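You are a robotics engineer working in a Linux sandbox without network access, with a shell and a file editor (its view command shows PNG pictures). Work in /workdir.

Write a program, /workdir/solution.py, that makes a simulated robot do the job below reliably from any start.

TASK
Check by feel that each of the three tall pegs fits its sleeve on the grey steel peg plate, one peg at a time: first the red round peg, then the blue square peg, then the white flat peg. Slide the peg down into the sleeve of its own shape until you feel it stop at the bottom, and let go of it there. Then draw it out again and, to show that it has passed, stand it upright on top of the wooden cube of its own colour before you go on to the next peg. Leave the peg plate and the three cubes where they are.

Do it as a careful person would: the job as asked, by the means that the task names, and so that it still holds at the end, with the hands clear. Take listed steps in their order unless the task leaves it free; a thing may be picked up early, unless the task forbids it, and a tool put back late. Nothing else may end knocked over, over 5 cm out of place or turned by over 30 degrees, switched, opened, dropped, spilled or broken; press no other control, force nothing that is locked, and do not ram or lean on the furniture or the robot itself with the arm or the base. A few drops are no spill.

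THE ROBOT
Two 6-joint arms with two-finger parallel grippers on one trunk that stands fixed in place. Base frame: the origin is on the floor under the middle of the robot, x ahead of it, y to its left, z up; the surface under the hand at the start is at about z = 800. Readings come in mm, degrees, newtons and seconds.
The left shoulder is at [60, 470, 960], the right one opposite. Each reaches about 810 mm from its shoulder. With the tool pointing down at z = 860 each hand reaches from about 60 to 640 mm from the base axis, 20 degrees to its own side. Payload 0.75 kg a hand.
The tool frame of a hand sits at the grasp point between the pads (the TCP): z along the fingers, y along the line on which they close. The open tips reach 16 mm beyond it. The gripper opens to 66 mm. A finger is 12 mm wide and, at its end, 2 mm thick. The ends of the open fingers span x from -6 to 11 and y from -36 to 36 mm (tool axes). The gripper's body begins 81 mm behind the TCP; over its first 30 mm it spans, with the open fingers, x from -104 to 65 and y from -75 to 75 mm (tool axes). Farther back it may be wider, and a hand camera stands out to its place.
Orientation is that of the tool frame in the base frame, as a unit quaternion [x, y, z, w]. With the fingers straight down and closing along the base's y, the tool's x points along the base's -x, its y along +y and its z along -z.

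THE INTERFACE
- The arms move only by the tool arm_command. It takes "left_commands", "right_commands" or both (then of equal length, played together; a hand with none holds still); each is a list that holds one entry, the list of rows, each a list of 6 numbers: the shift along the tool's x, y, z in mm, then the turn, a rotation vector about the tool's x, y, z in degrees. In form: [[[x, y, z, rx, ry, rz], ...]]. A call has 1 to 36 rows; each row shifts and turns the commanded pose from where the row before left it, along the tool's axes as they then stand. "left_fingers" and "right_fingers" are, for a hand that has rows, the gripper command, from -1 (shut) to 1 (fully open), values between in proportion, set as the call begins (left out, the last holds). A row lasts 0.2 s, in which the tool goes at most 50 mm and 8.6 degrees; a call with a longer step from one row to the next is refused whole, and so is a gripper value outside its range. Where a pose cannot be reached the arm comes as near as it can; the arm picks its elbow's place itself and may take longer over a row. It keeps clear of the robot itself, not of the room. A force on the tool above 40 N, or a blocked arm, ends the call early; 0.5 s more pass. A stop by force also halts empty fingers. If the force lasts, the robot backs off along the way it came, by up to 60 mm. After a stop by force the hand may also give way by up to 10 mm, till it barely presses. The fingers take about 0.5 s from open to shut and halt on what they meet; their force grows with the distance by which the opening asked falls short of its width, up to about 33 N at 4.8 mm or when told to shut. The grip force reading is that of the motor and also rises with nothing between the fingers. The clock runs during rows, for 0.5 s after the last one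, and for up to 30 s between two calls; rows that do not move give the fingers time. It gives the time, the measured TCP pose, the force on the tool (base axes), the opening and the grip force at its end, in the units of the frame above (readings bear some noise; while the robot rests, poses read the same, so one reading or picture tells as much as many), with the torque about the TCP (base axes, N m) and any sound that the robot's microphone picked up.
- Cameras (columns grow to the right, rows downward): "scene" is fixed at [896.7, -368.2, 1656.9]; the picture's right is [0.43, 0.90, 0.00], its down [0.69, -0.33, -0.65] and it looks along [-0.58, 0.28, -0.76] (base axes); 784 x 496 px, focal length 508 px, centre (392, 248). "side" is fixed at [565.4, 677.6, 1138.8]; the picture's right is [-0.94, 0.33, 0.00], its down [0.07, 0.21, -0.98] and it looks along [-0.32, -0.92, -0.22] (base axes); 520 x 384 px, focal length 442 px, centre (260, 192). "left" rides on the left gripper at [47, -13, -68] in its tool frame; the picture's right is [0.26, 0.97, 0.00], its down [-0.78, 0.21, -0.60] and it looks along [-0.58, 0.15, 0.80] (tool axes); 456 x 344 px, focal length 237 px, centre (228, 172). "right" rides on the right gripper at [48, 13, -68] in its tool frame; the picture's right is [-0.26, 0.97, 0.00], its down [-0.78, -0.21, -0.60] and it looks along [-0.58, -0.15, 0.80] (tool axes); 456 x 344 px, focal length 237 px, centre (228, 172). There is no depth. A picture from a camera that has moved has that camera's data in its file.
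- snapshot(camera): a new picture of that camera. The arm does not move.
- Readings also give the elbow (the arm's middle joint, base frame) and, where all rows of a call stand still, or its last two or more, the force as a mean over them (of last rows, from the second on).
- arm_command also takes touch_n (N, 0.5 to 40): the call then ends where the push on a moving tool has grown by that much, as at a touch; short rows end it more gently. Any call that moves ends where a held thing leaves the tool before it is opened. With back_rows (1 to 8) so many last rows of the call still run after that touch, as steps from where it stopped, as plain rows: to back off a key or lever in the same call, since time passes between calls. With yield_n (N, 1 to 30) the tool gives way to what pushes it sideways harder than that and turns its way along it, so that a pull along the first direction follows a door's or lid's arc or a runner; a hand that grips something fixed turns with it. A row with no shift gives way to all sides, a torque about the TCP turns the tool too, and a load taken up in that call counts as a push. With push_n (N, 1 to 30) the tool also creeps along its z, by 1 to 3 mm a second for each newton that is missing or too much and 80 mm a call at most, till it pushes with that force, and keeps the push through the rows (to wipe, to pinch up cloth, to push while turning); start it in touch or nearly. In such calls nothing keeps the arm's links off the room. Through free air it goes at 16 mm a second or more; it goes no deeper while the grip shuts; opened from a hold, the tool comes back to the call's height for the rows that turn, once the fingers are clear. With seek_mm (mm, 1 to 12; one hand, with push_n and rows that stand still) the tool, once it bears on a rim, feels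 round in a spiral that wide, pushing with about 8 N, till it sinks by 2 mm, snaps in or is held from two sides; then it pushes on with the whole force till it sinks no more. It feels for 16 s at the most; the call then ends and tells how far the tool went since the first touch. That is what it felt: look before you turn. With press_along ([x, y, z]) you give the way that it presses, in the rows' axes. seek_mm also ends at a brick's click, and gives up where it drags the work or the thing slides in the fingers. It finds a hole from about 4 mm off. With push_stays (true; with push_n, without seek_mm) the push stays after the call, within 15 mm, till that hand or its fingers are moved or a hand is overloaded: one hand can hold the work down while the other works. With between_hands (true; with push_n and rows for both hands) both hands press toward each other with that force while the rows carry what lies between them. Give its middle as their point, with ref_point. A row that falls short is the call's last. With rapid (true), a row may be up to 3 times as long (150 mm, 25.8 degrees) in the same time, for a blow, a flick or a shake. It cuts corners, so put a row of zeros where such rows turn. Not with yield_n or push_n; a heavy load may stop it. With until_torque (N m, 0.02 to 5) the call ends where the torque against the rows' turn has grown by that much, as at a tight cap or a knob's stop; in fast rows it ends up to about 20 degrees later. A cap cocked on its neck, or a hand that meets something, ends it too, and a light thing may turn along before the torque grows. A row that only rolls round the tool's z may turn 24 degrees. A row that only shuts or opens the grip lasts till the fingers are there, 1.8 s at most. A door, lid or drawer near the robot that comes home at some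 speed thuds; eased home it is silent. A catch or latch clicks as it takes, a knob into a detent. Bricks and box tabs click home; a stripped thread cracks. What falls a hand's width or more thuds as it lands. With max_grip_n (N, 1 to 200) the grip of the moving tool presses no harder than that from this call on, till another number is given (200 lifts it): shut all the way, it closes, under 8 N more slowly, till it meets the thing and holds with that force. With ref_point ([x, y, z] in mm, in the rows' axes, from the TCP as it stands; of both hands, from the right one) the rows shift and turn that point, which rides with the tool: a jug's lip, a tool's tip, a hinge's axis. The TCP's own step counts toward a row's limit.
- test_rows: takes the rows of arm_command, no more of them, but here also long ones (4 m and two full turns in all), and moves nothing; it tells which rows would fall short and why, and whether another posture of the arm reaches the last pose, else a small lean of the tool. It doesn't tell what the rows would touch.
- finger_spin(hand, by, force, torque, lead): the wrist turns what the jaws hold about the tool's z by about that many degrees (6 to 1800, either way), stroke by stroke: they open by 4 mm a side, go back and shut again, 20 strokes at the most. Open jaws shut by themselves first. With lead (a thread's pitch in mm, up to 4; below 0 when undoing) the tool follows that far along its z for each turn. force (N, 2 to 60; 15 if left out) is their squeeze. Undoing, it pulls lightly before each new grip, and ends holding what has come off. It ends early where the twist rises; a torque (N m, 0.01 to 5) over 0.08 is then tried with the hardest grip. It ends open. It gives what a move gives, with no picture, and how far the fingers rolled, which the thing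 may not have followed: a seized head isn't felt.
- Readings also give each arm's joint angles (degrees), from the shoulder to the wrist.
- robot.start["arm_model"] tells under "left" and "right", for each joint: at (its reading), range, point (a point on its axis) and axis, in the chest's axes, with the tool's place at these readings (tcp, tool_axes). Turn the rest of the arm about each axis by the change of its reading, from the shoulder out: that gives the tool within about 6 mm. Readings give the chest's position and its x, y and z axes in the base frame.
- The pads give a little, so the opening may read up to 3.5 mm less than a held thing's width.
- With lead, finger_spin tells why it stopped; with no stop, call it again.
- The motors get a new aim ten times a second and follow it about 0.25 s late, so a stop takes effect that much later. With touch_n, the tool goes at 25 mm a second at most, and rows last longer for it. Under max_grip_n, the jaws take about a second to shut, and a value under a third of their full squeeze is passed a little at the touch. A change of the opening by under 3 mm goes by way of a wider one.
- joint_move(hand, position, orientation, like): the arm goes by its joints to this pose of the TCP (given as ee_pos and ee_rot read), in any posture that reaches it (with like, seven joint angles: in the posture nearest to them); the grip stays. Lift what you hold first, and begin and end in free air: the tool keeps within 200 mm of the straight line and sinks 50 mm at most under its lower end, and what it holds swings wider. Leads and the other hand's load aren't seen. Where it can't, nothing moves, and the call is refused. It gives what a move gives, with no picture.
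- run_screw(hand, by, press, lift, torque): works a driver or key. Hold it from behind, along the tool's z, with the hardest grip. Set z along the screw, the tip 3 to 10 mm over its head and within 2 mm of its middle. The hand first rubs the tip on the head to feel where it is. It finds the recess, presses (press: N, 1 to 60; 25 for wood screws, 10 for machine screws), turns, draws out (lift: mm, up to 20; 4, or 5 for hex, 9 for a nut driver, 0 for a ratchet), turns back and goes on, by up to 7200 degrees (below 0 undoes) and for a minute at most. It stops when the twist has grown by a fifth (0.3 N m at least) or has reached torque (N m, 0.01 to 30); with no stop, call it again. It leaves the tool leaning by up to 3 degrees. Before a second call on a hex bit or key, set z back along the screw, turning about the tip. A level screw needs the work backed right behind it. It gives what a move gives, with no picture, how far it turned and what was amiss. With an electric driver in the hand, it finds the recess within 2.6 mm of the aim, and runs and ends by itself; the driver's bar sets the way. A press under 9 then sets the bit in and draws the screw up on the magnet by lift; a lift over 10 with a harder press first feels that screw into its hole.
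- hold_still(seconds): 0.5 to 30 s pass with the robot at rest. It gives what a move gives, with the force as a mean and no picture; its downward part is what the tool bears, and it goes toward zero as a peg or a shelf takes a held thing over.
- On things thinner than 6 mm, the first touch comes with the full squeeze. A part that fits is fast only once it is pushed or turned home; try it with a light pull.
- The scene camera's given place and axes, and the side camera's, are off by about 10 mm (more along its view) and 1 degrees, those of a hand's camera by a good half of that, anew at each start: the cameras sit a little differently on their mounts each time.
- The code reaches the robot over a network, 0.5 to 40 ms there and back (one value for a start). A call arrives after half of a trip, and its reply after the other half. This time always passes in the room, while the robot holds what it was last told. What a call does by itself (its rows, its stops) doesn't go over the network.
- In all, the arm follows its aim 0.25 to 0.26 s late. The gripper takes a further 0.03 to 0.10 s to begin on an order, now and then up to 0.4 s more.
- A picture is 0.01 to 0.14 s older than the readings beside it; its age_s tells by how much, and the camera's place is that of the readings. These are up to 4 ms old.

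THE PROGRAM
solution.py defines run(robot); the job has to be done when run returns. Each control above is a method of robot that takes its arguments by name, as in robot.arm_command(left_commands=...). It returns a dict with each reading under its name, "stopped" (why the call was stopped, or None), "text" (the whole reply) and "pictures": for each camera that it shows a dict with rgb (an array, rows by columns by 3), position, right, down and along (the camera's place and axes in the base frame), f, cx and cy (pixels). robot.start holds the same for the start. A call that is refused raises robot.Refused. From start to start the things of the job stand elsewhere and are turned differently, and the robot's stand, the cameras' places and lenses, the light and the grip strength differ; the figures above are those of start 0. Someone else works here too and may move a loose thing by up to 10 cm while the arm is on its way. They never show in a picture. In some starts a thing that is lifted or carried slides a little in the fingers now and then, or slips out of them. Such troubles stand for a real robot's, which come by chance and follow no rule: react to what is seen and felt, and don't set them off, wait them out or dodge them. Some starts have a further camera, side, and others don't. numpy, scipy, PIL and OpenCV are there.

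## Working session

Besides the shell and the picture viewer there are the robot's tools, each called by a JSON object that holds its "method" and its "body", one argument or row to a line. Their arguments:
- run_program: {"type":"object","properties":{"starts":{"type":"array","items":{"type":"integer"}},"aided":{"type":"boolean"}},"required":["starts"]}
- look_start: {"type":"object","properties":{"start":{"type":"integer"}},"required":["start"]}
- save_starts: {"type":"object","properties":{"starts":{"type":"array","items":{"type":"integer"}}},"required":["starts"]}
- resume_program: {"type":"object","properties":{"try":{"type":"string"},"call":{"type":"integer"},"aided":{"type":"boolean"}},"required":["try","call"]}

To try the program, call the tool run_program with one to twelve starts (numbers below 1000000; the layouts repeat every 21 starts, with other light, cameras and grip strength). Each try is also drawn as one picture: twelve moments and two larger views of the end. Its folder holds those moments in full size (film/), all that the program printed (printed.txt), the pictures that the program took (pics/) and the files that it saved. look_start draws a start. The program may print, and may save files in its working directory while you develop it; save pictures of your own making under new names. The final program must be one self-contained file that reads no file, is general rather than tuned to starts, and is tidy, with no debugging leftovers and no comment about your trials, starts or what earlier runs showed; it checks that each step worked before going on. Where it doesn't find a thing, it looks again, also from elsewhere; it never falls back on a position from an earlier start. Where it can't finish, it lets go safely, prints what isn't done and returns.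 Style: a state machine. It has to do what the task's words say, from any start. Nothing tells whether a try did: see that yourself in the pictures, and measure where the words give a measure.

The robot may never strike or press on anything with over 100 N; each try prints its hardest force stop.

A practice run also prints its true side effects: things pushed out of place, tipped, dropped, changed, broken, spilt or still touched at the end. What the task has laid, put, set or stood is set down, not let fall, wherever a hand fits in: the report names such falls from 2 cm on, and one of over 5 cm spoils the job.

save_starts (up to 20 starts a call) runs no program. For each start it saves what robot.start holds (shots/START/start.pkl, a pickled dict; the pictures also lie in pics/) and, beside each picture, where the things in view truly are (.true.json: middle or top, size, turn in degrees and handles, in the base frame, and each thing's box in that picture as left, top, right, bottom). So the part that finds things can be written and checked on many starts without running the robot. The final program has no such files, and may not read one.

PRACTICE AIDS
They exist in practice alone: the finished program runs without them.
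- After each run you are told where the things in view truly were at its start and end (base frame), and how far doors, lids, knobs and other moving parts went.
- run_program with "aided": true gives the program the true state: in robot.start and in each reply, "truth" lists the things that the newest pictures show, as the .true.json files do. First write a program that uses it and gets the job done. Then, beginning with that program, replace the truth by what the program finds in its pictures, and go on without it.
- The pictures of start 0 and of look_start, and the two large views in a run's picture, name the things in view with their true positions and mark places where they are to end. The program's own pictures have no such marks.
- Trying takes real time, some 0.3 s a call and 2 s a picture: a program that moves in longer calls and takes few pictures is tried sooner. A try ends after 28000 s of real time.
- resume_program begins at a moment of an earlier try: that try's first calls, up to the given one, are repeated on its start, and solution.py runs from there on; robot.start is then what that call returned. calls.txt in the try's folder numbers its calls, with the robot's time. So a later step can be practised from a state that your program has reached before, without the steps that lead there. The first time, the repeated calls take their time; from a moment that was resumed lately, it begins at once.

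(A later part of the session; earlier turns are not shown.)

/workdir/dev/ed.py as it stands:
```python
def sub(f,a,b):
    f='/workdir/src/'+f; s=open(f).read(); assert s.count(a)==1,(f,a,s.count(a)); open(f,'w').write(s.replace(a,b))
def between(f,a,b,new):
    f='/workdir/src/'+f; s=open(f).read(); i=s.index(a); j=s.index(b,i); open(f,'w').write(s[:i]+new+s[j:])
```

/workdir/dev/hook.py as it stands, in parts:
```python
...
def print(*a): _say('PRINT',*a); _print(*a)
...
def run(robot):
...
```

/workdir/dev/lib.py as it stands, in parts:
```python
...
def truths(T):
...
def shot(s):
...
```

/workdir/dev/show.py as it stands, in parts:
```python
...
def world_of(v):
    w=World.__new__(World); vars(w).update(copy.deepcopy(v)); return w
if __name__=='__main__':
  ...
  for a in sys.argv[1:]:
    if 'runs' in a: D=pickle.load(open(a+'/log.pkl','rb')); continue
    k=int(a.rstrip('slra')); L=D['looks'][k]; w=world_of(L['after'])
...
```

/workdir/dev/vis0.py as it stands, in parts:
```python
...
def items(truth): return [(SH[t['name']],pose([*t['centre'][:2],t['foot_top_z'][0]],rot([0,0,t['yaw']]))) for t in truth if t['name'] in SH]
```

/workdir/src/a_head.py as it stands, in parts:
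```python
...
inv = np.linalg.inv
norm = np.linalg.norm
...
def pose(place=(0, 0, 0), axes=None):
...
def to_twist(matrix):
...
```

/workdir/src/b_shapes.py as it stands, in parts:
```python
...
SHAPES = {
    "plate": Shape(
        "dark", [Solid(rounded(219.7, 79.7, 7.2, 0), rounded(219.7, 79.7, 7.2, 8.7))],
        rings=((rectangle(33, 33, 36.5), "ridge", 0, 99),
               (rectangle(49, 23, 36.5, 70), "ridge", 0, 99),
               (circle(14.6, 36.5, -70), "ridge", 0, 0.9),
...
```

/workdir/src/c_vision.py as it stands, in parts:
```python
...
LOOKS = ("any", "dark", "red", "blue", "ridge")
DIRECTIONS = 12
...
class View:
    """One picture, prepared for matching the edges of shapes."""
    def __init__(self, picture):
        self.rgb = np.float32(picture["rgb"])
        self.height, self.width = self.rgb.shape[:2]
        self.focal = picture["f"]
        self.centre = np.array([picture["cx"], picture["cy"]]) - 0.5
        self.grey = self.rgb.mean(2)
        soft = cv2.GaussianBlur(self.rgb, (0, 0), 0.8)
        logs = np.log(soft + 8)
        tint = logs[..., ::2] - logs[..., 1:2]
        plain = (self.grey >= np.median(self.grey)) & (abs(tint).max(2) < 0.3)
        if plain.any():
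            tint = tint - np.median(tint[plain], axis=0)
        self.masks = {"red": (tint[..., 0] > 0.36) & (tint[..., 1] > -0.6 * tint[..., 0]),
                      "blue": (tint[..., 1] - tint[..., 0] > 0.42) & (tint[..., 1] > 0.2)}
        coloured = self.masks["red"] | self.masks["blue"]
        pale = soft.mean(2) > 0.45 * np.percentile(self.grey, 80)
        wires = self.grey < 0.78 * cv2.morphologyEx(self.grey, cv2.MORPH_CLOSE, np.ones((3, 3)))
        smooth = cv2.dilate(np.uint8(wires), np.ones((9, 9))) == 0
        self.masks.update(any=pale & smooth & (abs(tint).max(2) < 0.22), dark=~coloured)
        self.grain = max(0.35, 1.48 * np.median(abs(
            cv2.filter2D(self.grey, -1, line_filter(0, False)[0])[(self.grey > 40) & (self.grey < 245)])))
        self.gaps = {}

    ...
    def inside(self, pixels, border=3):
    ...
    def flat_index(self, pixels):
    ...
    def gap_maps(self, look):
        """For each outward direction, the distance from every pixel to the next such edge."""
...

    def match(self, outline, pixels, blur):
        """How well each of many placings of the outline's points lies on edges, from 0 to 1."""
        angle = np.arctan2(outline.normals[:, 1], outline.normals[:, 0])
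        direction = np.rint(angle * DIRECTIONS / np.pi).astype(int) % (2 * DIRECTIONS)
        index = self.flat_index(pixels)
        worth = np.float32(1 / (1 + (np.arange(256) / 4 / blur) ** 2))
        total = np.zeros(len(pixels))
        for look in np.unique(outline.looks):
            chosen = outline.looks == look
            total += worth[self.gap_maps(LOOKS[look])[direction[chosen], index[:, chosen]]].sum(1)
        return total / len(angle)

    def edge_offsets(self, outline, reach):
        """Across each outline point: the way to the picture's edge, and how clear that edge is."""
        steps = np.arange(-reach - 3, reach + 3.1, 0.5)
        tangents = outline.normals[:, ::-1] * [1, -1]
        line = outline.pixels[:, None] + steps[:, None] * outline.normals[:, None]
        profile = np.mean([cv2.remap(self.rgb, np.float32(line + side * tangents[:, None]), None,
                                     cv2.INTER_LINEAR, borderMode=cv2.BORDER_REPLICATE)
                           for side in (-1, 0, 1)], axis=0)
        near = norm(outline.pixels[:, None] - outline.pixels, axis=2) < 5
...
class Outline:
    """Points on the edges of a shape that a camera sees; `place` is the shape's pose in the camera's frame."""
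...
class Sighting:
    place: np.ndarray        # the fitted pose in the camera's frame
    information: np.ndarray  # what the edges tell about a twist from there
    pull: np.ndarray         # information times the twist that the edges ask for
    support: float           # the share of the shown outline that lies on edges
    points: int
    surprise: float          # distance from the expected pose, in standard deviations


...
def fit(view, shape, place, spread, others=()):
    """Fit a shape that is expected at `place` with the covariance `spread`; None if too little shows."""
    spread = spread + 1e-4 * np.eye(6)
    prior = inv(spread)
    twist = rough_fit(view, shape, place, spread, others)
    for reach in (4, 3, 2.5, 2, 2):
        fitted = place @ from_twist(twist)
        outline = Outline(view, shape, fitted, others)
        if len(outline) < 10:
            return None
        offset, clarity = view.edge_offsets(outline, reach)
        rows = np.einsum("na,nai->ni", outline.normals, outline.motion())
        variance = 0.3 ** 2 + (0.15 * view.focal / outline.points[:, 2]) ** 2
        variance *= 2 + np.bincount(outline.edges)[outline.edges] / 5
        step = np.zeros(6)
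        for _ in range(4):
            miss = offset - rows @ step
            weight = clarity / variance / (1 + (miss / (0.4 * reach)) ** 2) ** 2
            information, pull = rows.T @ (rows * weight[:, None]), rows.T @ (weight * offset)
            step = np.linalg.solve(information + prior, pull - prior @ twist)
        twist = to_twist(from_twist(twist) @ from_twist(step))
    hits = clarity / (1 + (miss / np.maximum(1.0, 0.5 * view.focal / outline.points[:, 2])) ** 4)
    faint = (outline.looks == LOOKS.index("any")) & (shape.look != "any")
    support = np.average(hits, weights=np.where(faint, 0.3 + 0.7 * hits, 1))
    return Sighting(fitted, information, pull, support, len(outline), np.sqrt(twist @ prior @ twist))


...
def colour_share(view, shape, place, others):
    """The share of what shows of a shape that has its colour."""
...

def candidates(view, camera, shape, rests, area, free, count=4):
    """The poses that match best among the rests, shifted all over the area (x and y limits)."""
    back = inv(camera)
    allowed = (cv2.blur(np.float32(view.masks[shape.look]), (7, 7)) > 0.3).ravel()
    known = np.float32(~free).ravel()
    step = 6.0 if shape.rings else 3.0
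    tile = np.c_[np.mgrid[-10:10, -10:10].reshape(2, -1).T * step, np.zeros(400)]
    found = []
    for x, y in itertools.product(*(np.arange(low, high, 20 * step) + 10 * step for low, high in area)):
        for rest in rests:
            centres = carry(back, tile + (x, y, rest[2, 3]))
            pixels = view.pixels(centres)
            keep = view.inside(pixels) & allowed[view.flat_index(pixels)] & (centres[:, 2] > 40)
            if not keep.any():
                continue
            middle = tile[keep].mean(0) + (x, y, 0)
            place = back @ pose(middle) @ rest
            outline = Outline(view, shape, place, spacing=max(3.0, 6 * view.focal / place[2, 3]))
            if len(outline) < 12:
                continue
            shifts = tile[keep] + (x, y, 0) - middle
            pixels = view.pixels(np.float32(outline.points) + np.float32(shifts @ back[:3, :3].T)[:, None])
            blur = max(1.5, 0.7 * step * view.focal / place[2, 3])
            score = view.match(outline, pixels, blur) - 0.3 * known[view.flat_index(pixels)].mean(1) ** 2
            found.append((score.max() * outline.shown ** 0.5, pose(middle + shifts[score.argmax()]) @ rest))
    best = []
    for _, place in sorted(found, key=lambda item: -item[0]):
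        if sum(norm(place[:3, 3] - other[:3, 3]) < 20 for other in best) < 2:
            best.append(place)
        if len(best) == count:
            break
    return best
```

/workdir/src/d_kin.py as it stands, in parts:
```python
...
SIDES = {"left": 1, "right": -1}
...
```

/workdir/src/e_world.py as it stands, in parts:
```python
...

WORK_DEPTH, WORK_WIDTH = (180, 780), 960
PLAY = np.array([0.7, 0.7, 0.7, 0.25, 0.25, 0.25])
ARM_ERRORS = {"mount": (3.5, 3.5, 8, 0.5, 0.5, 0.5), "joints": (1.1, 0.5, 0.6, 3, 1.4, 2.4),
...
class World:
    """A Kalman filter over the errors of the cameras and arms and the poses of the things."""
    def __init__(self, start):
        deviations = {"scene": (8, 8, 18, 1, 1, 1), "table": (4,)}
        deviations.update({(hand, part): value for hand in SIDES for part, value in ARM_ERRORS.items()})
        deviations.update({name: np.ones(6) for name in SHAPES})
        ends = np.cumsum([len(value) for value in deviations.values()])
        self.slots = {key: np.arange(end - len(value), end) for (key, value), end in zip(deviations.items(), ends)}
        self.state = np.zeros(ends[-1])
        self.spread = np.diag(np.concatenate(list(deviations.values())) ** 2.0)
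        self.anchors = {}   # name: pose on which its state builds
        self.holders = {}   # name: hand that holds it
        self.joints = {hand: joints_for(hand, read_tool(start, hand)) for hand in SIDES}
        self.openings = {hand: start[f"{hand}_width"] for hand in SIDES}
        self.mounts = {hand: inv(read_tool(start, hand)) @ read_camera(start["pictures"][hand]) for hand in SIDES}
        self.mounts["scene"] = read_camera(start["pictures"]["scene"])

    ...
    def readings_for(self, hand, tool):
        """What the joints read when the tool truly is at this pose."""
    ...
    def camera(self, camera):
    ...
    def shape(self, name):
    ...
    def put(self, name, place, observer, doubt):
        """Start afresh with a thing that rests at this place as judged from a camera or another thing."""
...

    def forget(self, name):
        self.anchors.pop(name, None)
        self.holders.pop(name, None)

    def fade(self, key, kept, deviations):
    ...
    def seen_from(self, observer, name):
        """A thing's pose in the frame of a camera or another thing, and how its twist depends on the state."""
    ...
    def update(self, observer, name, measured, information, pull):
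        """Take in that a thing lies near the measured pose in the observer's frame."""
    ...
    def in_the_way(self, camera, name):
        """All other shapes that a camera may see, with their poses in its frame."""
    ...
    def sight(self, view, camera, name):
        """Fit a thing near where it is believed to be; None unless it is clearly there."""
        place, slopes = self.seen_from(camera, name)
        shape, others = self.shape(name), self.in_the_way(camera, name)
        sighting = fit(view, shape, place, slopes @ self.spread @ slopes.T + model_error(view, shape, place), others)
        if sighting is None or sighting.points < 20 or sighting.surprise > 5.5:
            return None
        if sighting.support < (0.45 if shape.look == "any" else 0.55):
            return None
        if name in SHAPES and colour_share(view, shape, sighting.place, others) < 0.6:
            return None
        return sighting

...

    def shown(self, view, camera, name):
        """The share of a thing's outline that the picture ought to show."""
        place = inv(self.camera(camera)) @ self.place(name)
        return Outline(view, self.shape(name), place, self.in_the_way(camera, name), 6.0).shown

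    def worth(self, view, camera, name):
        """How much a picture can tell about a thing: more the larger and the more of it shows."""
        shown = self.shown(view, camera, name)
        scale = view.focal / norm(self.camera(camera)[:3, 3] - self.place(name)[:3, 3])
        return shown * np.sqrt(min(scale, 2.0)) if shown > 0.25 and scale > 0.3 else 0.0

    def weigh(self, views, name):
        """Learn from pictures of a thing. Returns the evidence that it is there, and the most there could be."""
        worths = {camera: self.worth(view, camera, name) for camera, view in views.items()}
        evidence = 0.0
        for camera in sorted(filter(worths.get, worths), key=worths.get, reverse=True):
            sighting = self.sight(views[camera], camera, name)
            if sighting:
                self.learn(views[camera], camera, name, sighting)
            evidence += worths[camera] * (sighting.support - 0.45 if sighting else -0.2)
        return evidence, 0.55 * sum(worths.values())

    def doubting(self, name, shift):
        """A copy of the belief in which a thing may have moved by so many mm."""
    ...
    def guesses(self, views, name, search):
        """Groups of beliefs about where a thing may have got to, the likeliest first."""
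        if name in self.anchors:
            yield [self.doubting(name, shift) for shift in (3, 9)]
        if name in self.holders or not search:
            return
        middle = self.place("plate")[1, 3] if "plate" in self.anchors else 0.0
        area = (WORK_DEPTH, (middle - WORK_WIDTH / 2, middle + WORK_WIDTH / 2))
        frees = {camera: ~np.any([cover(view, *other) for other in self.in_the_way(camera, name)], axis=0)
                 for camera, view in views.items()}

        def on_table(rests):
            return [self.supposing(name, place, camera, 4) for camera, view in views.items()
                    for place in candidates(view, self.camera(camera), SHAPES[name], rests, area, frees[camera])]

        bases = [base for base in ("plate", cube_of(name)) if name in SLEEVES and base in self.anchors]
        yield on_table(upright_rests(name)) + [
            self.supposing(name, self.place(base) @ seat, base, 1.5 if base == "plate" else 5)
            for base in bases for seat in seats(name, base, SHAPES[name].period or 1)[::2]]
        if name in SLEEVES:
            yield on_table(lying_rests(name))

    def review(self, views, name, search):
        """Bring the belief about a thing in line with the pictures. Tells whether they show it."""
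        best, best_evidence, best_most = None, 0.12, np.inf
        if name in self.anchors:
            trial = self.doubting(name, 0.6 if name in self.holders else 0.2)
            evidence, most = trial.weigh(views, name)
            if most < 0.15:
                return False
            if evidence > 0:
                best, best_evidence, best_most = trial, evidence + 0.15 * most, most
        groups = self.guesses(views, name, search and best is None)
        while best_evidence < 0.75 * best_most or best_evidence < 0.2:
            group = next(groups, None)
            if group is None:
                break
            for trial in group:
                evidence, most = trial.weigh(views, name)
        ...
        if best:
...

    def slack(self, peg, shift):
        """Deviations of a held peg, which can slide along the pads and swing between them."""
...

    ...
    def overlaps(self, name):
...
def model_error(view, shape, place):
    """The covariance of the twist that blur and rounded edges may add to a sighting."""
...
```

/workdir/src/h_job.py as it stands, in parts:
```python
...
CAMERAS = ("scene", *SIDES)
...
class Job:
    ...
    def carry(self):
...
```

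View /tmp/m.png

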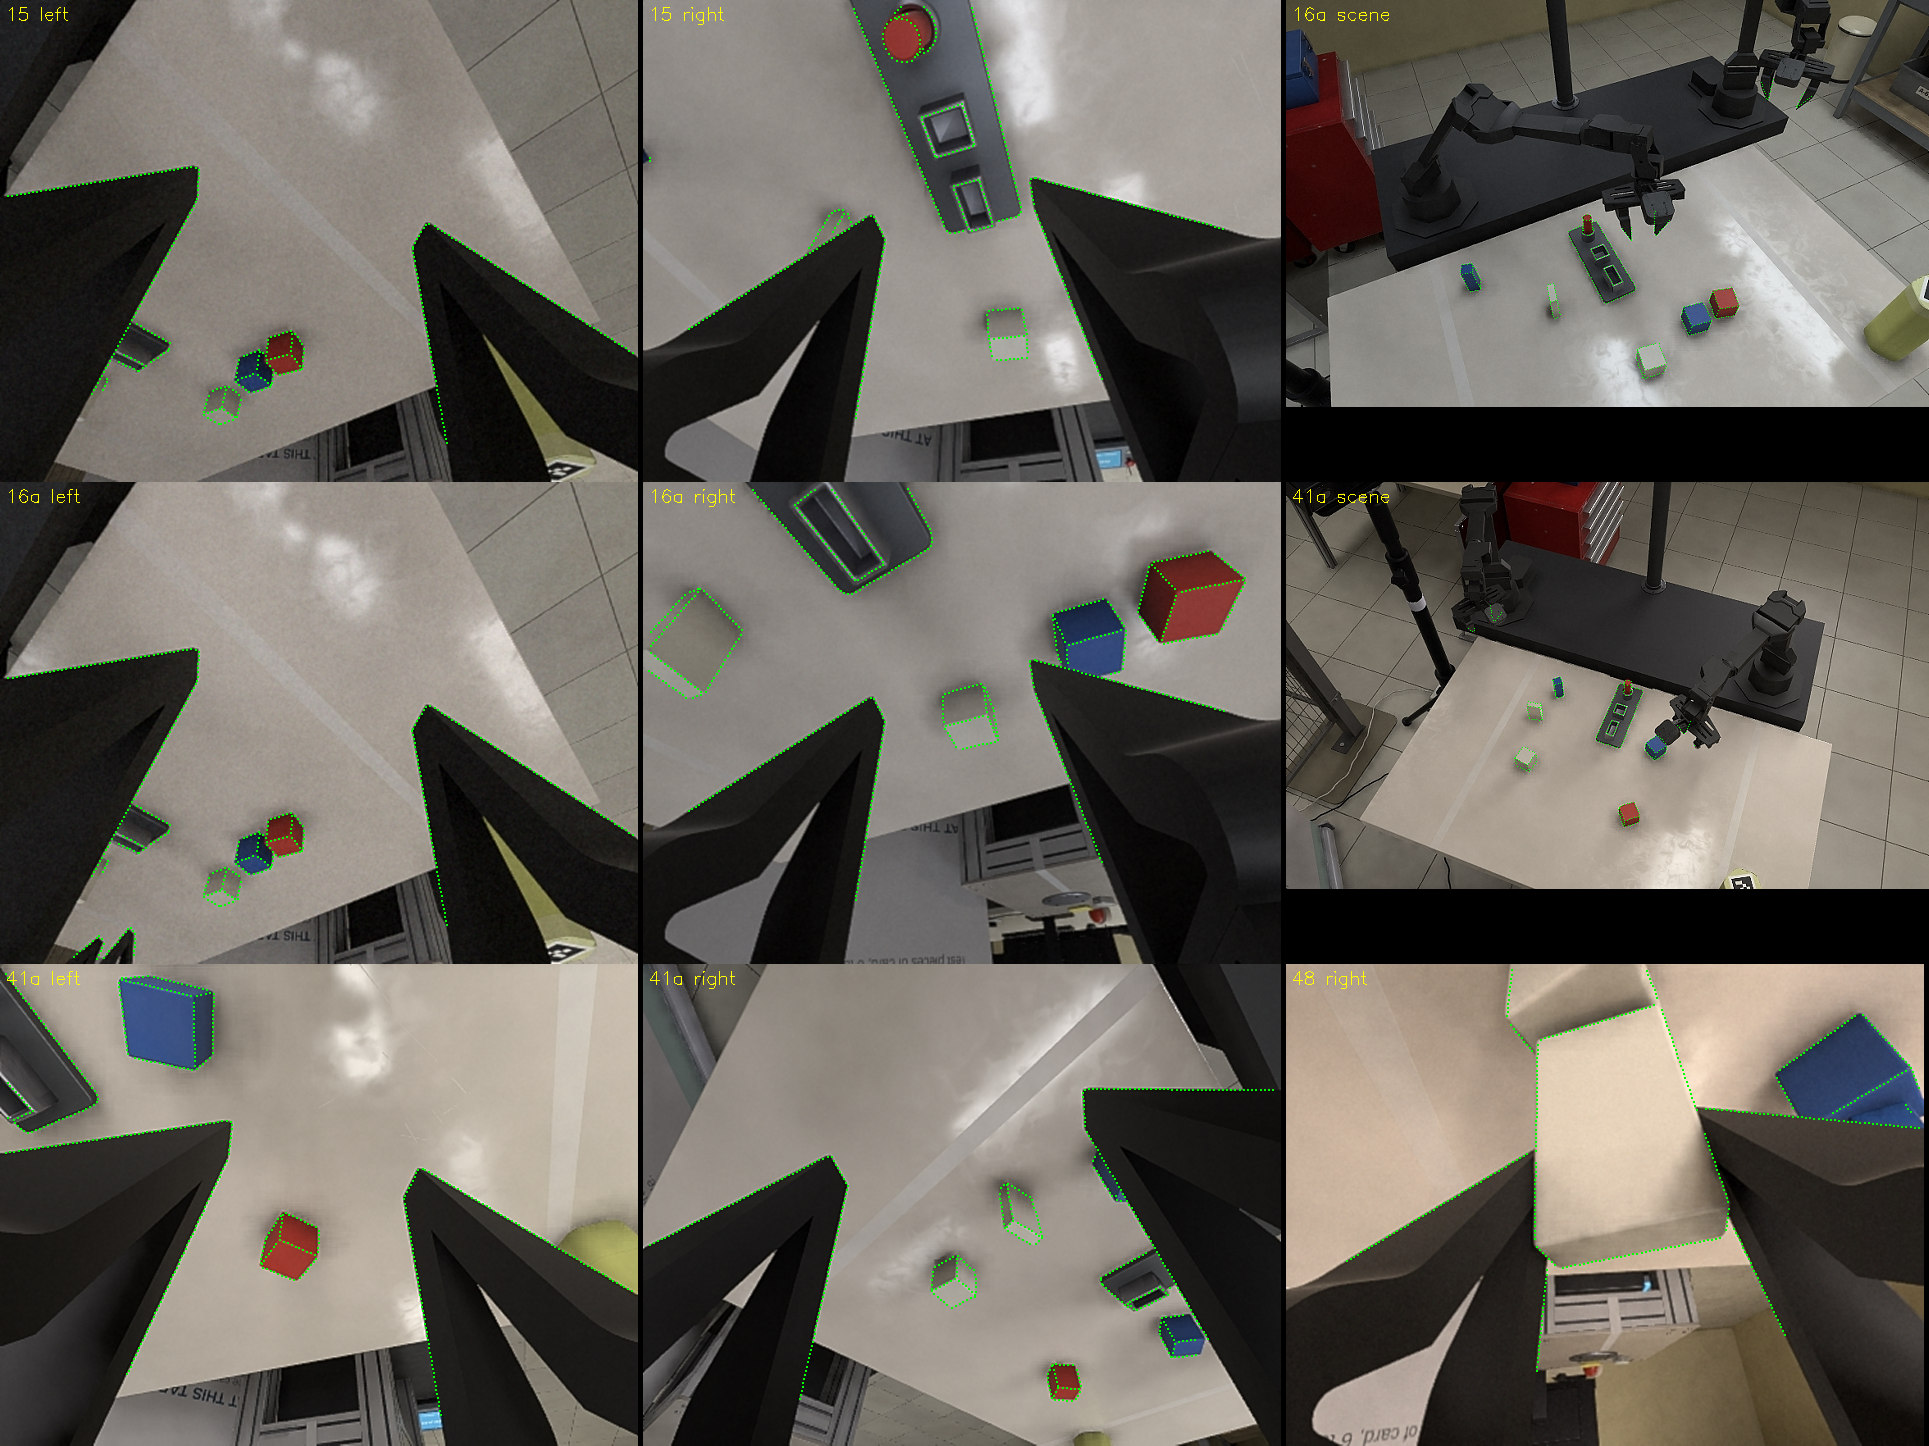

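```bash
cd /workdir && export OMP_NUM_THREADS=1 && cat > dev/why.py <<'E'
import sys; sys.path.insert(0,'dev')
from show import *
for a in sys.argv[1:]:
    if 'runs' in a: D=pickle.load(open(a+'/log.pkl','rb')); continue
    k,n,*x=a.split(':'); n=n.replace('_',' '); L=D['looks'][int(k)]; w=world_of(L['before'])
    if x or n not in w.anchors: 
        w=world_of(L['after']); w.put(n,truths(L['truth'].values())[n],'plate',5)
    else: w=w.doubting(n,0.6 if n in w.holders else 0.2)
    for c,p in L['pics'].items():
        v=View(p); place,sl=w.seen_from(c,n); o=w.in_the_way(c,n); sh=SHAPES[n]
        s=fit(v,sh,place,sl@w.spread@sl.T+model_error(v,sh,place),o)
        print(a,c,'worth %.2f'%w.worth(v,c,n),s and 'pts %d sup %.2f sur %.1f col %.2f'%(s.points,s.support,s.surprise,colour_share(v,sh,s.place,o)),s and to_twist(inv(place)@s.place))
E
python3 dev/why.py /tmp/runs/006_start0 16:red_peg 22:white_peg /tmp/runs/006_start5 41:red_peg /tmp/runs/006_start7 47:white_cube 48:white_cube /tmp/runs/006_start2 55:blue_cube 57:blue_cube
cat > /tmp/prof.py <<'E'
import sys; sys.path.insert(0,'dev')
from show import *
import cProfile,pstats
D=pickle.load(open('/tmp/runs/006_start6/log.pkl','rb')); L=D['looks'][0]; w=world_of(L['before'])
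def f():
    views={c:View(p) for c,p in L['pics'].items()}
    for n in SHAPES: w.review(views,n,True)
cProfile.run('f()','/tmp/p'); pstats.Stats('/tmp/p').sort_stats('cumtime').print_stats(22)
E
python3 /tmp/prof.py | cut -c1-130 | tail -26
```

```text
16:red_peg scene worth 0.49 pts 17 sup 0.96 sur 0.9 col 1.00 [-2.51  2.96 -4.35 -0.05 -0.05  1.33]
16:red_peg left worth 0.00 None None
16:red_peg right worth 0.00 None None
22:white_peg scene worth 0.30 pts 13 sup 0.91 sur 0.7 col 0.54 [-0.84  0.35  1.19 -0.1   0.03 -0.12]
22:white_peg left worth 0.00 pts 16 sup 0.81 sur 0.5 col 0.94 [ 0.49 -0.38 -0.34  0.01 -0.06 -0.01]
22:white_peg right worth 0.00 None None
41:red_peg scene worth 0.37 pts 20 sup 0.81 sur 1.0 col 0.92 [12.7  -0.08 19.64  0.24 -0.17  0.04]
41:red_peg left worth 0.00 None None
41:red_peg right worth 0.00 None None
47:white_cube scene worth 0.57 pts 48 sup 0.94 sur 0.9 col 0.95 [ 0.46  0.06  0.78  0.18 -0.29 -0.1 ]
47:white_cube right worth 0.00 pts 24 sup 0.99 sur 2.0 col 1.00 [-1.11  0.91 -0.62  0.05 -0.02 -0.59]
48:white_cube scene worth 0.57 pts 47 sup 0.90 sur 0.7 col 0.50 [ 0.99  0.15  1.1   0.19 -0.09 -0.05]
48:white_cube right worth 0.00 pts 26 sup 1.00 sur 1.9 col 1.00 [-1.29  0.78 -0.44  0.03 -0.01 -0.5 ]
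55:blue_cube scene worth 0.00 pts 15 sup 1.00 sur 0.2 col 0.99 [-0.03  0.61 -1.31 -0.    0.01 -0.08]
55:blue_cube right worth 0.00 None None
57:blue_cube scene worth 0.00 pts 18 sup 0.98 sur 0.3 col 0.99 [-0.09  0.94 -1.88  0.03 -0.02 -0.02]
57:blue_cube right worth 0.00 None None

   ncalls  tottime  percall  cumtime  percall filename:lineno(function)
        1    0.000    0.000   85.619   85.619 {built-in method builtins.exec}
        1    0.000    0.000   85.619   85.619 <string>:1(<module>)
        1    0.001    0.001   85.619   85.619 /tmp/prof.py:5(f)
        7    0.001    0.000   85.379   12.197 /workdir/src/e_world.py:252(review)
       10    0.000    0.000   70.184    7.018 {built-in method builtins.next}
       15    0.001    0.000   70.184    4.679 /workdir/src/e_world.py:230(guesses)
        8    0.012    0.001   70.002    8.750 /workdir/src/e_world.py:241(on_table)
       24   13.497    0.562   67.400    2.808 /workdir/src/c_vision.py:276(candidates)
    32005    5.244    0.000   21.011    0.001 /workdir/src/c_vision.py:129(__init__)
    31475    8.519    0.000   16.270    0.001 /workdir/src/c_vision.py:83(match)
   266142   15.710    0.000   15.710    0.000 /workdir/src/c_vision.py:48(pixels)
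      109    0.006    0.000   15.181    0.139 /workdir/src/e_world.py:207(weigh)
      301    0.011    0.000   12.240    0.041 /workdir/src/e_world.py:177(sight)
      301    0.222    0.001    8.669    0.029 /workdir/src/c_vision.py:228(fit)
   104947    2.040    0.000    7.869    0.000 /workdir/src/c_vision.py:54(flat_index)
      876    0.238    0.000    7.095    0.008 /workdir/src/e_world.py:144(seen_from)
   277225    0.201    0.000    5.640    0.000 {method 'clip' of 'numpy.ndarray' objects}
   905055    4.711    0.000    4.711    0.000 {method 'reduce' of 'numpy.ufunc' objects}
    88445    2.653    0.000    4.448    0.000 /workdir/src/b_shapes.py:43(hides)
      233    0.051    0.000    3.757    0.016 /workdir/src/e_world.py:157(update)
    27193    0.118    0.000    3.376    0.000 /workdir/src/e_world.py:79(camera)
```

```bash
cd /workdir && cat dev/tau.py dev/x_joint.py | head -70
```

```text
import sys; sys.path.insert(0,'dev')
from lib import *
def jac(h,q):
    T=tool_pose(h,q); J=np.zeros((6,6))
    for j in range(6):
        U=tool_pose(h,q+0.01*np.eye(6)[j]); J[:3,j]=(U[:3,3]-T[:3,3])/1000/np.radians(.01); J[3:,j]=Rotation.from_matrix(U[:3,:3]@T[:3,:3].T).as_rotvec()/np.radians(.01)
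    return J
if __name__=='__main__':
  D=pickle.load(open(sys.argv[1]+'/log.pkl','rb'))
  for h in SIDES:
    X=[];Y=[]
    for m in D['moves']:
        if m['hand']!=h: continue
        r=D['log'][m['call']][2]; tau=-jac(h,m['q']).T@np.r_[r[h+'_force'],r[h+'_ft_torque']]
        X.append(m['aim']-m['q']);Y.append(tau)
        if int(sys.argv[2])<=m['call']<=int(sys.argv[3]): print(m['call'],'dq',(m['q']-m['q0'])[[0,1,2,4]],'daim',(m['aim']-m['a0'])[[0,1,2,4]],'lead',X[-1][[0,1,2,4]],'tau',tau[[0,1,2,4]])
    X=np.array(X);Y=np.array(Y)
    for j in range(6):
        p=np.polyfit(X[:,j],Y[:,j],1); print(h,j,'K,b',p,'corr %.2f'%np.corrcoef(X[:,j],Y[:,j])[0,1],'tau range',np.percentile(Y[:,j],[3,20,80,97]))
def _run(robot):
    job=Job(robot); arm=job.arms['left']; h='left'
    job.park('right')
    job.travel(arm,pose((340,60,930),hand_axes(-55,7)))
    base=arm.aim.copy(); out=[]
    arm.send([base]*5)
    for j,st in ((1,0.4),(2,0.2),(4,0.15),(0,0.08),(3,0.1)):
        q0=arm.joints; r0=np.array(_LOG[-1][2]['left_joint angles'])
        for k in [*range(1,6),*range(4,-9,-1),*range(-7,1)]:
            a=base+np.eye(6)[j]*k*st
            arm.send([a]*3); r=_LOG[-1][2]
            _say(j,'%5.2f'%(k*st),np.array2string(arm.joints-q0,precision=2,floatmode='fixed',sign=' '),np.array2string((np.array(r['left_joint angles'])-r0)[[0,1,3,4,5,6]],sign=' ',floatmode='fixed'),r['left_ee_pos'],r['left_force'],r['left_ft_torque'])
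```

```bash
cd /workdir && export OMP_NUM_THREADS=1 && python3 dev/tau.py runs/006_start7 10 62 | cut -c1-170
```

```text
10 dq [-1.83 -1.26  2.8  -2.57] daim [-1.88 -3.45  3.43 -2.6 ] lead [-0.26 -1.44  0.32 -0.17] tau [ 0.28 -0.55  4.29  2.88]
11 dq [ 1.04  5.4   0.93 -6.22] daim [ 1.43  7.45  1.2  -6.54] lead [ 0.13  0.6   0.58 -0.48] tau [ 0.17  2.28  1.46 -0.06]
14 dq [ 0.29  1.01  0.1  -1.23] daim [ 0.14  0.98  0.18 -1.26] lead [-0.02  0.57  0.67 -0.51] tau [0.49 2.63 1.95 0.17]
16 dq [-0.04 -3.55 -2.91  6.72] daim [-0.   -5.91 -3.76  6.69] lead [-0.05 -1.71 -0.34 -0.13] tau [-0.08 -4.01 -2.15  0.31]
17 dq [ -6.7   13.2  -28.01   9.1 ] daim [ -6.96  15.27 -26.91   8.65] lead [-0.31  0.35  0.76 -0.58] tau [-0.13  2.91  2.12  0.37]
20 dq [ 0.07  1.51  1.72 -3.72] daim [ 0.43  1.71  1.13 -3.22] lead [ 0.05  0.55  0.17 -0.08] tau [0.58 2.8  2.58 0.79]
23 dq [ 0.    0.29  0.29 -0.85] daim [ 0.04  0.53  0.17 -0.77] lead [0.09 0.79 0.04 0.  ] tau [0.33 2.9  2.08 0.34]
26 dq [0.04 0.19 0.2  0.3 ] daim [ 0.03  0.12 -0.14  0.25] lead [ 0.07  0.73 -0.29 -0.04] tau [ 0.31 -1.35 -4.76 -3.15]
29 dq [-0.    0.14 -0.22 -0.2 ] daim [ 0.    0.04 -0.32 -0.23] lead [ 0.08  0.62 -0.4  -0.07] tau [ 0.15  0.86 -0.71 -1.12]
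30 dq [ 0.03  0.14  0.04 -0.57] daim [ 0.02  0.3   0.75 -0.95] lead [ 0.06  0.78  0.31 -0.46] tau [0.23 2.6  2.03 0.41]
31 dq [ 0.04 -0.08  0.41 -0.4 ] daim [ 0.01  0.14  0.78 -0.37] lead [ 0.03  1.01  0.68 -0.43] tau [0.15 6.52 5.33 1.52]
32 dq [-0.11 -0.18  0.47 -0.94] daim [-0.03  0.3   0.45 -0.74] lead [ 0.11  1.48  0.66 -0.23] tau [ 0.32 10.19  8.64  2.64]
33 dq [ 0.02 -0.01  0.1  -0.5 ] daim [ 0.04  0.15  0.21 -0.36] lead [ 0.13  1.65  0.78 -0.1 ] tau [-0.37 10.35  8.84  2.79]
34 dq [ 0.03 -0.07 -2.06  3.15] daim [-0.08 -3.49 -3.11  3.16] lead [ 0.02 -1.77 -0.27 -0.09] tau [ 0.3  -4.69 -2.86 -0.27]
35 dq [ 0.05 -0.27 -2.08  3.74] daim [ 0.1   0.66 -1.48  3.64] lead [ 0.07 -0.84  0.33 -0.18] tau [0.46 1.86 4.38 2.74]
38 dq [ 0.03 -0.81  5.03 -6.52] daim [-0.01 -1.94  4.99 -6.56] lead [ 0.02 -1.97  0.29 -0.23] tau [ 0.5  -1.87  1.33  1.95]
41 dq [-0.14 -0.19  1.52 -2.12] daim [-0.2  -0.16  1.62 -2.28] lead [-0.04 -1.94  0.39 -0.4 ] tau [-0.69 -0.11  5.32  3.99]
44 dq [-0.01 -1.17  2.8  -3.47] daim [ 0.14 -1.28  2.76 -3.88] lead [ 0.11 -2.05  0.35 -0.8 ] tau [ 0.15 -0.59  4.47  3.3 ]
47 dq [-0.04 -0.5   1.25 -1.69] daim [-0.14 -0.62  1.21 -1.73] lead [ 0.01 -2.17  0.31 -0.84] tau [-0.04 -0.99  4.34  3.24]
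48 dq [ 0.05 -0.08  0.89 -1.29] daim [-0.01  0.95  0.78 -1.53] lead [-0.05 -1.14  0.2  -1.08] tau [-0.3  -0.12  2.13  1.27]
49 dq [-0.12  0.61  0.24 -0.9 ] daim [-0.11  2.26  0.36 -0.73] lead [-0.04  0.51  0.33 -0.91] tau [ 0.04  2.08 -0.49 -1.34]
50 dq [-0.01  0.24  0.26 -0.57] daim [ 0.18  0.36  0.39 -0.72] lead [ 0.15  0.63  0.46 -1.06] tau [ 0.43  2.99  1.26 -0.37]
51 dq [ 0.06  0.39  0.37 -0.83] daim [ 0.    0.37  0.35 -0.72] lead [ 0.09  0.62  0.44 -0.95] tau [ 0.46  3.7   1.75 -0.23]
52 dq [ 0.03  0.05  0.52 -0.74] daim [ 0.    0.19  0.17 -0.35] lead [ 0.07  0.76  0.09 -0.56] tau [0.3  2.8  2.18 0.42]
53 dq [-0.03  0.16 -0.1   0.07] daim [ 0.    0.19 -0.17 -0.35] lead [ 0.11  0.79  0.02 -0.99] tau [ 0.78  0.67 -4.03 -3.22]
54 dq [-0.04  0.04  0.03 -0.23] daim [ 0.    0.2   0.24 -0.35] lead [ 0.15  0.94  0.23 -1.11] tau [ 0.48  1.29 -0.87 -1.38]
55 dq [ 0.02 -0.14  0.45 -1.16] daim [ 0.    0.2   0.41 -0.35] lead [ 0.13  1.28  0.19 -0.3 ] tau [0.63 7.85 5.8  1.34]
58 dq [-0.16 -8.35  3.06  5.07] daim [-0.37 -9.28  3.1   5.21] lead [-0.17 -1.6  -0.11  0.31] tau [-0.33 -0.19  4.9   3.76]
62 dq [16.77  0.51 11.25 -2.95] daim [16.9   2.8  11.62 -3.54] lead [-0.01  0.77  0.29 -0.53] tau [-0.37  2.88  2.29  0.05]
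left 0 K,b [0.4  0.24] corr 0.16 tau range [-0.67 -0.13  0.48  1.26]
left 1 K,b [1.93 1.75] corr 0.71 tau range [-4.45 -0.99  2.91  9.37]
left 2 K,b [6.46 0.52] corr 0.66 tau range [-4.49 -1.12  4.39  7.65]
left 3 K,b [0.07 0.01] corr 0.13 tau range [-0.77 -0.06  0.17  0.5 ]
left 4 K,b [0.63 0.99] corr 0.12 tau range [-3.15 -0.47  2.74  3.88]
left 5 K,b [-0.05 -0.01] corr -0.41 tau range [-0.09 -0.04  0.03  0.07]
right 0 K,b [0.85 0.15] corr 0.19 tau range [-1.02 -0.4   0.6   1.68]
right 1 K,b [1.38 2.1 ] corr 0.52 tau range [-4.7  -0.67  3.54  6.63]
right 2 K,b [ 5.37 -2.11] corr 0.67 tau range [-6.08 -3.21  5.12  6.85]
right 3 K,b [-0.02 -0.07] corr -0.03 tau range [-0.76 -0.22  0.1   0.57]
right 4 K,b [-0.21  0.53] corr -0.03 tau range [-4.37 -1.52  2.95  5.02]
right 5 K,b [-0.05 -0.01] corr -0.33 tau range [-0.1  -0.05  0.04  0.07]
```

```bash
cd /workdir && export OMP_NUM_THREADS=1 && PYTHONPATH=dev python3 - <<'E'
from ed import *
sub('c_vision.py','''        self.masks.update(any=pale & smooth & (abs(tint).max(2) < 0.22), dark=~coloured)
''','''        self.masks.update(any=(pale & (abs(tint).max(2) < 0.22)) * np.where(smooth, 1, 0.55), dark=~coloured)
''')
between('c_vision.py','    def match(self','    def edge_offsets','''    def match(self, outline, pixels, blur, stride=1):
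        """How well each of many placings of the outline's points lies on edges, from 0 to 1."""
        normals, looks = outline.normals[::stride], outline.looks[::stride]
        angle = np.arctan2(normals[:, 1], normals[:, 0])
        direction = np.rint(angle * DIRECTIONS / np.pi).astype(int) % (2 * DIRECTIONS)
        index = self.flat_index(pixels)
        worth = np.float32(1 / (1 + (np.arange(256) / 4 / blur) ** 2))
        total = np.zeros(len(pixels))
        for look in set(looks):
            chosen = looks == look
            total += worth[self.gap_maps(LOOKS[look])[direction[chosen], index[:, chosen]]].sum(1)
        return total / len(angle)

''')
between('c_vision.py','def candidates','    best = []','''def candidates(view, camera, shape, rests, area, free, count=4):
    """The poses that match best among the rests, shifted all over the area (x and y limits)."""
    back = inv(camera)
    allowed = (cv2.blur(np.float32(view.masks[shape.look]), (5, 5)) > 0.45).ravel()
    known = np.float32(~free).ravel()
    step = 6.0 if shape.rings else 3.0
    tile = np.mgrid[:30, :30, :1].reshape(3, -1).T * step
    found = []
    for x, y in itertools.product(*(np.arange(low, high, 30 * step) for low, high in area)):
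        for height, group in itertools.groupby(rests, lambda rest: rest[2, 3]):
            centres = carry(back, tile + (x, y, height))
            pixels = view.pixels(centres)
            spots = (tile + (x, y, 0))[view.inside(pixels) & allowed[view.flat_index(pixels)] & (centres[:, 2] > 40)]
            for rest in group if len(spots) else ():
                place = back @ pose(spots.mean(0)) @ rest
                scale = view.focal / place[2, 3]
                outline = Outline(view, shape, place, spacing=max(3.0, 6 * scale))
                if len(outline) < 12:
                    continue
                shifts = spots - spots.mean(0)
                for stride in (len(outline) // 12 | 1, 1):
                    moves = np.float32(shifts @ back[:3, :3].T)
                    pixels = view.pixels(np.float32(outline.points[::stride]) + moves[:, None])
                    score = view.match(outline, pixels, max(1.5, 0.7 * step * scale), stride)
                    score -= 0.3 * known[view.flat_index(pixels)].mean(1) ** 2
                    shifts = shifts[np.argsort(-score)[:40]]
                found.append((score.max() * outline.shown ** 0.5, pose(spots.mean(0) + shifts[0]) @ rest))
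''')
sub('e_world.py','WORK_DEPTH, WORK_WIDTH = (180, 780), 960\n','WORK_DEPTH, WORK_WIDTH = (170, 800), 1080\nSTRAY = 135   # how far from its last place a thing is first looked for\n')
sub('e_world.py','''        self.holders = {}   # name: hand that holds it
''','''        self.holders = {}   # name: hand that holds it
        self.missing = set()   # things that pictures ought to have shown where they are believed to be
        self.letdowns = []     # (name, point) where a thing turned out not to be
''')
sub('e_world.py','''    def forget(self, name):
''','''    def forget(self, name):
        if name in self.anchors:
            self.letdowns.append((name, self.place(name)[:3, 3]))
''')
sub('e_world.py','sighting is None or sighting.points < 20 or','sighting is None or')
sub('c_vision.py','    points: int\n','')
sub('c_vision.py','support, len(outline), np.sqrt','support, np.sqrt')
between('e_world.py','    def shown(self','    def weigh(self','''    def worth(self, view, camera, name):
        """How much a picture can tell about a thing: more the larger and the more of it shows."""
        place = inv(self.camera(camera)) @ self.place(name)
        outline = Outline(view, self.shape(name), place, self.in_the_way(camera, name))
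        scale = view.focal / norm(place[:3, 3])
        return outline.shown * np.sqrt(min(scale, 2.0)) if len(outline) > 12 + 3 * scale and scale > 0.3 else 0.0

    def worth_from(self, view, hand, tool, name):
        """What a hand's picture would tell about a thing if the tool were at this pose."""
        trial = copy.copy(self)
        trial.joints = {**self.joints, hand: self.readings_for(hand, tool)}
        return trial.worth(view, hand, name)

''')
between('e_world.py','        middle = self.place("plate")[1, 3]','        frees =','''        if name in self.anchors:
            area = [(middle - STRAY, middle + STRAY) for middle in self.place(name)[:2, 3]]
        else:
            middle = self.place("plate")[1, 3] if "plate" in self.anchors else 0.0
            area = (WORK_DEPTH, (middle - WORK_WIDTH / 2, middle + WORK_WIDTH / 2))
''')
between('e_world.py','    def review(self','    def slack(self','''    def review(self, views, name):
        """Bring the belief about a thing in line with the pictures. Tells whether they show it."""
        best, best_evidence, enough = None, 0.15, np.inf
        if name in self.anchors:
            trial = self.doubting(name, 0.6 if name in self.holders else 0.2)
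            evidence, most = trial.weigh(views, name)
            if evidence > 0:
                best, best_evidence, enough = trial, evidence + 0.15 * most, 0.75 * most
            elif most < 0.15:
                return False
        for group in self.guesses(views, name, search=best is None) if best_evidence < enough else ():
            for trial in group:
                evidence, most = trial.weigh(views, name)
                evidence *= 0.6 ** sum(name == other and norm(trial.place(name)[:3, 3] - point) < 20
                                       for other, point in self.letdowns)
                if evidence > best_evidence and not trial.overlaps(name):
                    best, best_evidence, enough = trial, evidence, max(0.6 * most, 0.2)
            if best_evidence >= enough:
                break
        if best:
            vars(self).update(vars(best))
        self.missing = self.missing - {name} if best else self.missing | {name}
        return best is not None

''')
E
sed -i 's/w.review(views,n,True)/w.review(views,n)/' dev/replay.py /tmp/prof.py; python3 /tmp/prof.py | cut -c1-130 | tail -24 | head -14
```

```text
Traceback (most recent call last):
  File "/tmp/prof.py", line 8, in <module>
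    cProfile.run('f()','/tmp/p'); pstats.Stats('/tmp/p').sort_stats('cumtime').print_stats(22)
    ~~~~~~~~~~~~^^^^^^^^^^^^^^^^
  File "<string>", line 1, in <module>
  File "/tmp/prof.py", line 7, in f
    for n in SHAPES: w.review(views,n)
                     ~~~~~~~~^^^^^^^^^
  File "/workdir/src/e_world.py", line 276, in review
    for other, point in self.letdowns)
                        ^^^^^^^^^^^^^
AttributeError: 'World' object has no attribute 'letdowns'
```

```bash
cd /workdir && export OMP_NUM_THREADS=1 && sed -i 's/w=World.__new__(World); /w=World.__new__(World); w.missing=set(); w.letdowns=[]; /' dev/show.py && cat > dev/t_find.py <<'E'
import sys; sys.path.insert(0,'dev')
from show import *
np.set_printoptions(precision=0)
def one(s):
    start,P=shot(s); w=World(start); t=time.time()
    views={c:View(start['pictures'][c]) for c in CAMERAS}
    for h in SIDES: w.weigh({h:views[h]},h)
    res={n:w.review(views,n) for n in SHAPES}
    errs={n:w.place(n)[:3,3]-P[n][:3,3] for n in P if n in w.anchors}; mean=np.median(list(errs.values()),0)
    print(s,'%.0fs'%(time.time()-t),'mean',mean,'missed',[n+('' if n in P else '(hid)') for n in res if not res[n]],{n:e-mean for n,e in errs.items() if norm(e-mean)>9},[n for n in w.anchors if n not in P],flush=True)
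if __name__=='__main__':
    from multiprocessing import Pool
    cv2.setNumThreads(1); Pool(2).map(one,sys.argv[1:],1)
E
time python3 dev/t_find.py $(seq 0 19)
```

```text
1 23s mean [ 0. -0. -0.] missed [] {} []
0 24s mean [-3.  4. -0.] missed [] {} []
3 22s mean [-7.  9.  0.] missed [] {} []
2 24s mean [-4.  3.  0.] missed [] {} []
4 21s mean [-5. -5.  0.] missed [] {} []
5 22s mean [-8.  0. -0.] missed ['red peg'] {} []
6 24s mean [-3. -3. -0.] missed ['red peg'] {} []
7 23s mean [-2. -4. -0.] missed [] {} []
9 18s mean [-6.  1. -0.] missed [] {} []
8 21s mean [ 1. -0. -0.] missed [] {} []
10 24s mean [-4.  6. -0.] missed [] {} []
11 24s mean [-7.  4. -0.] missed [] {} []
12 25s mean [-2.  1. -0.] missed [] {} []
13 28s mean [ 3. -1. -0.] missed [] {} []
14 17s mean [ 13. -20.   0.] missed [] {} []
15 20s mean [-4.  0. -0.] missed [] {} []
16 27s mean [-0.  1.  0.] missed [] {} []
17 23s mean [-9.  3. -0.] missed ['blue peg'] {} []
18 19s mean [ 1. -6. -0.] missed [] {} []
19 26s mean [-0.  0. -0.] missed [] {} []
real	3m54.648s
user	7m30.440s
sys	0m1.325s
```

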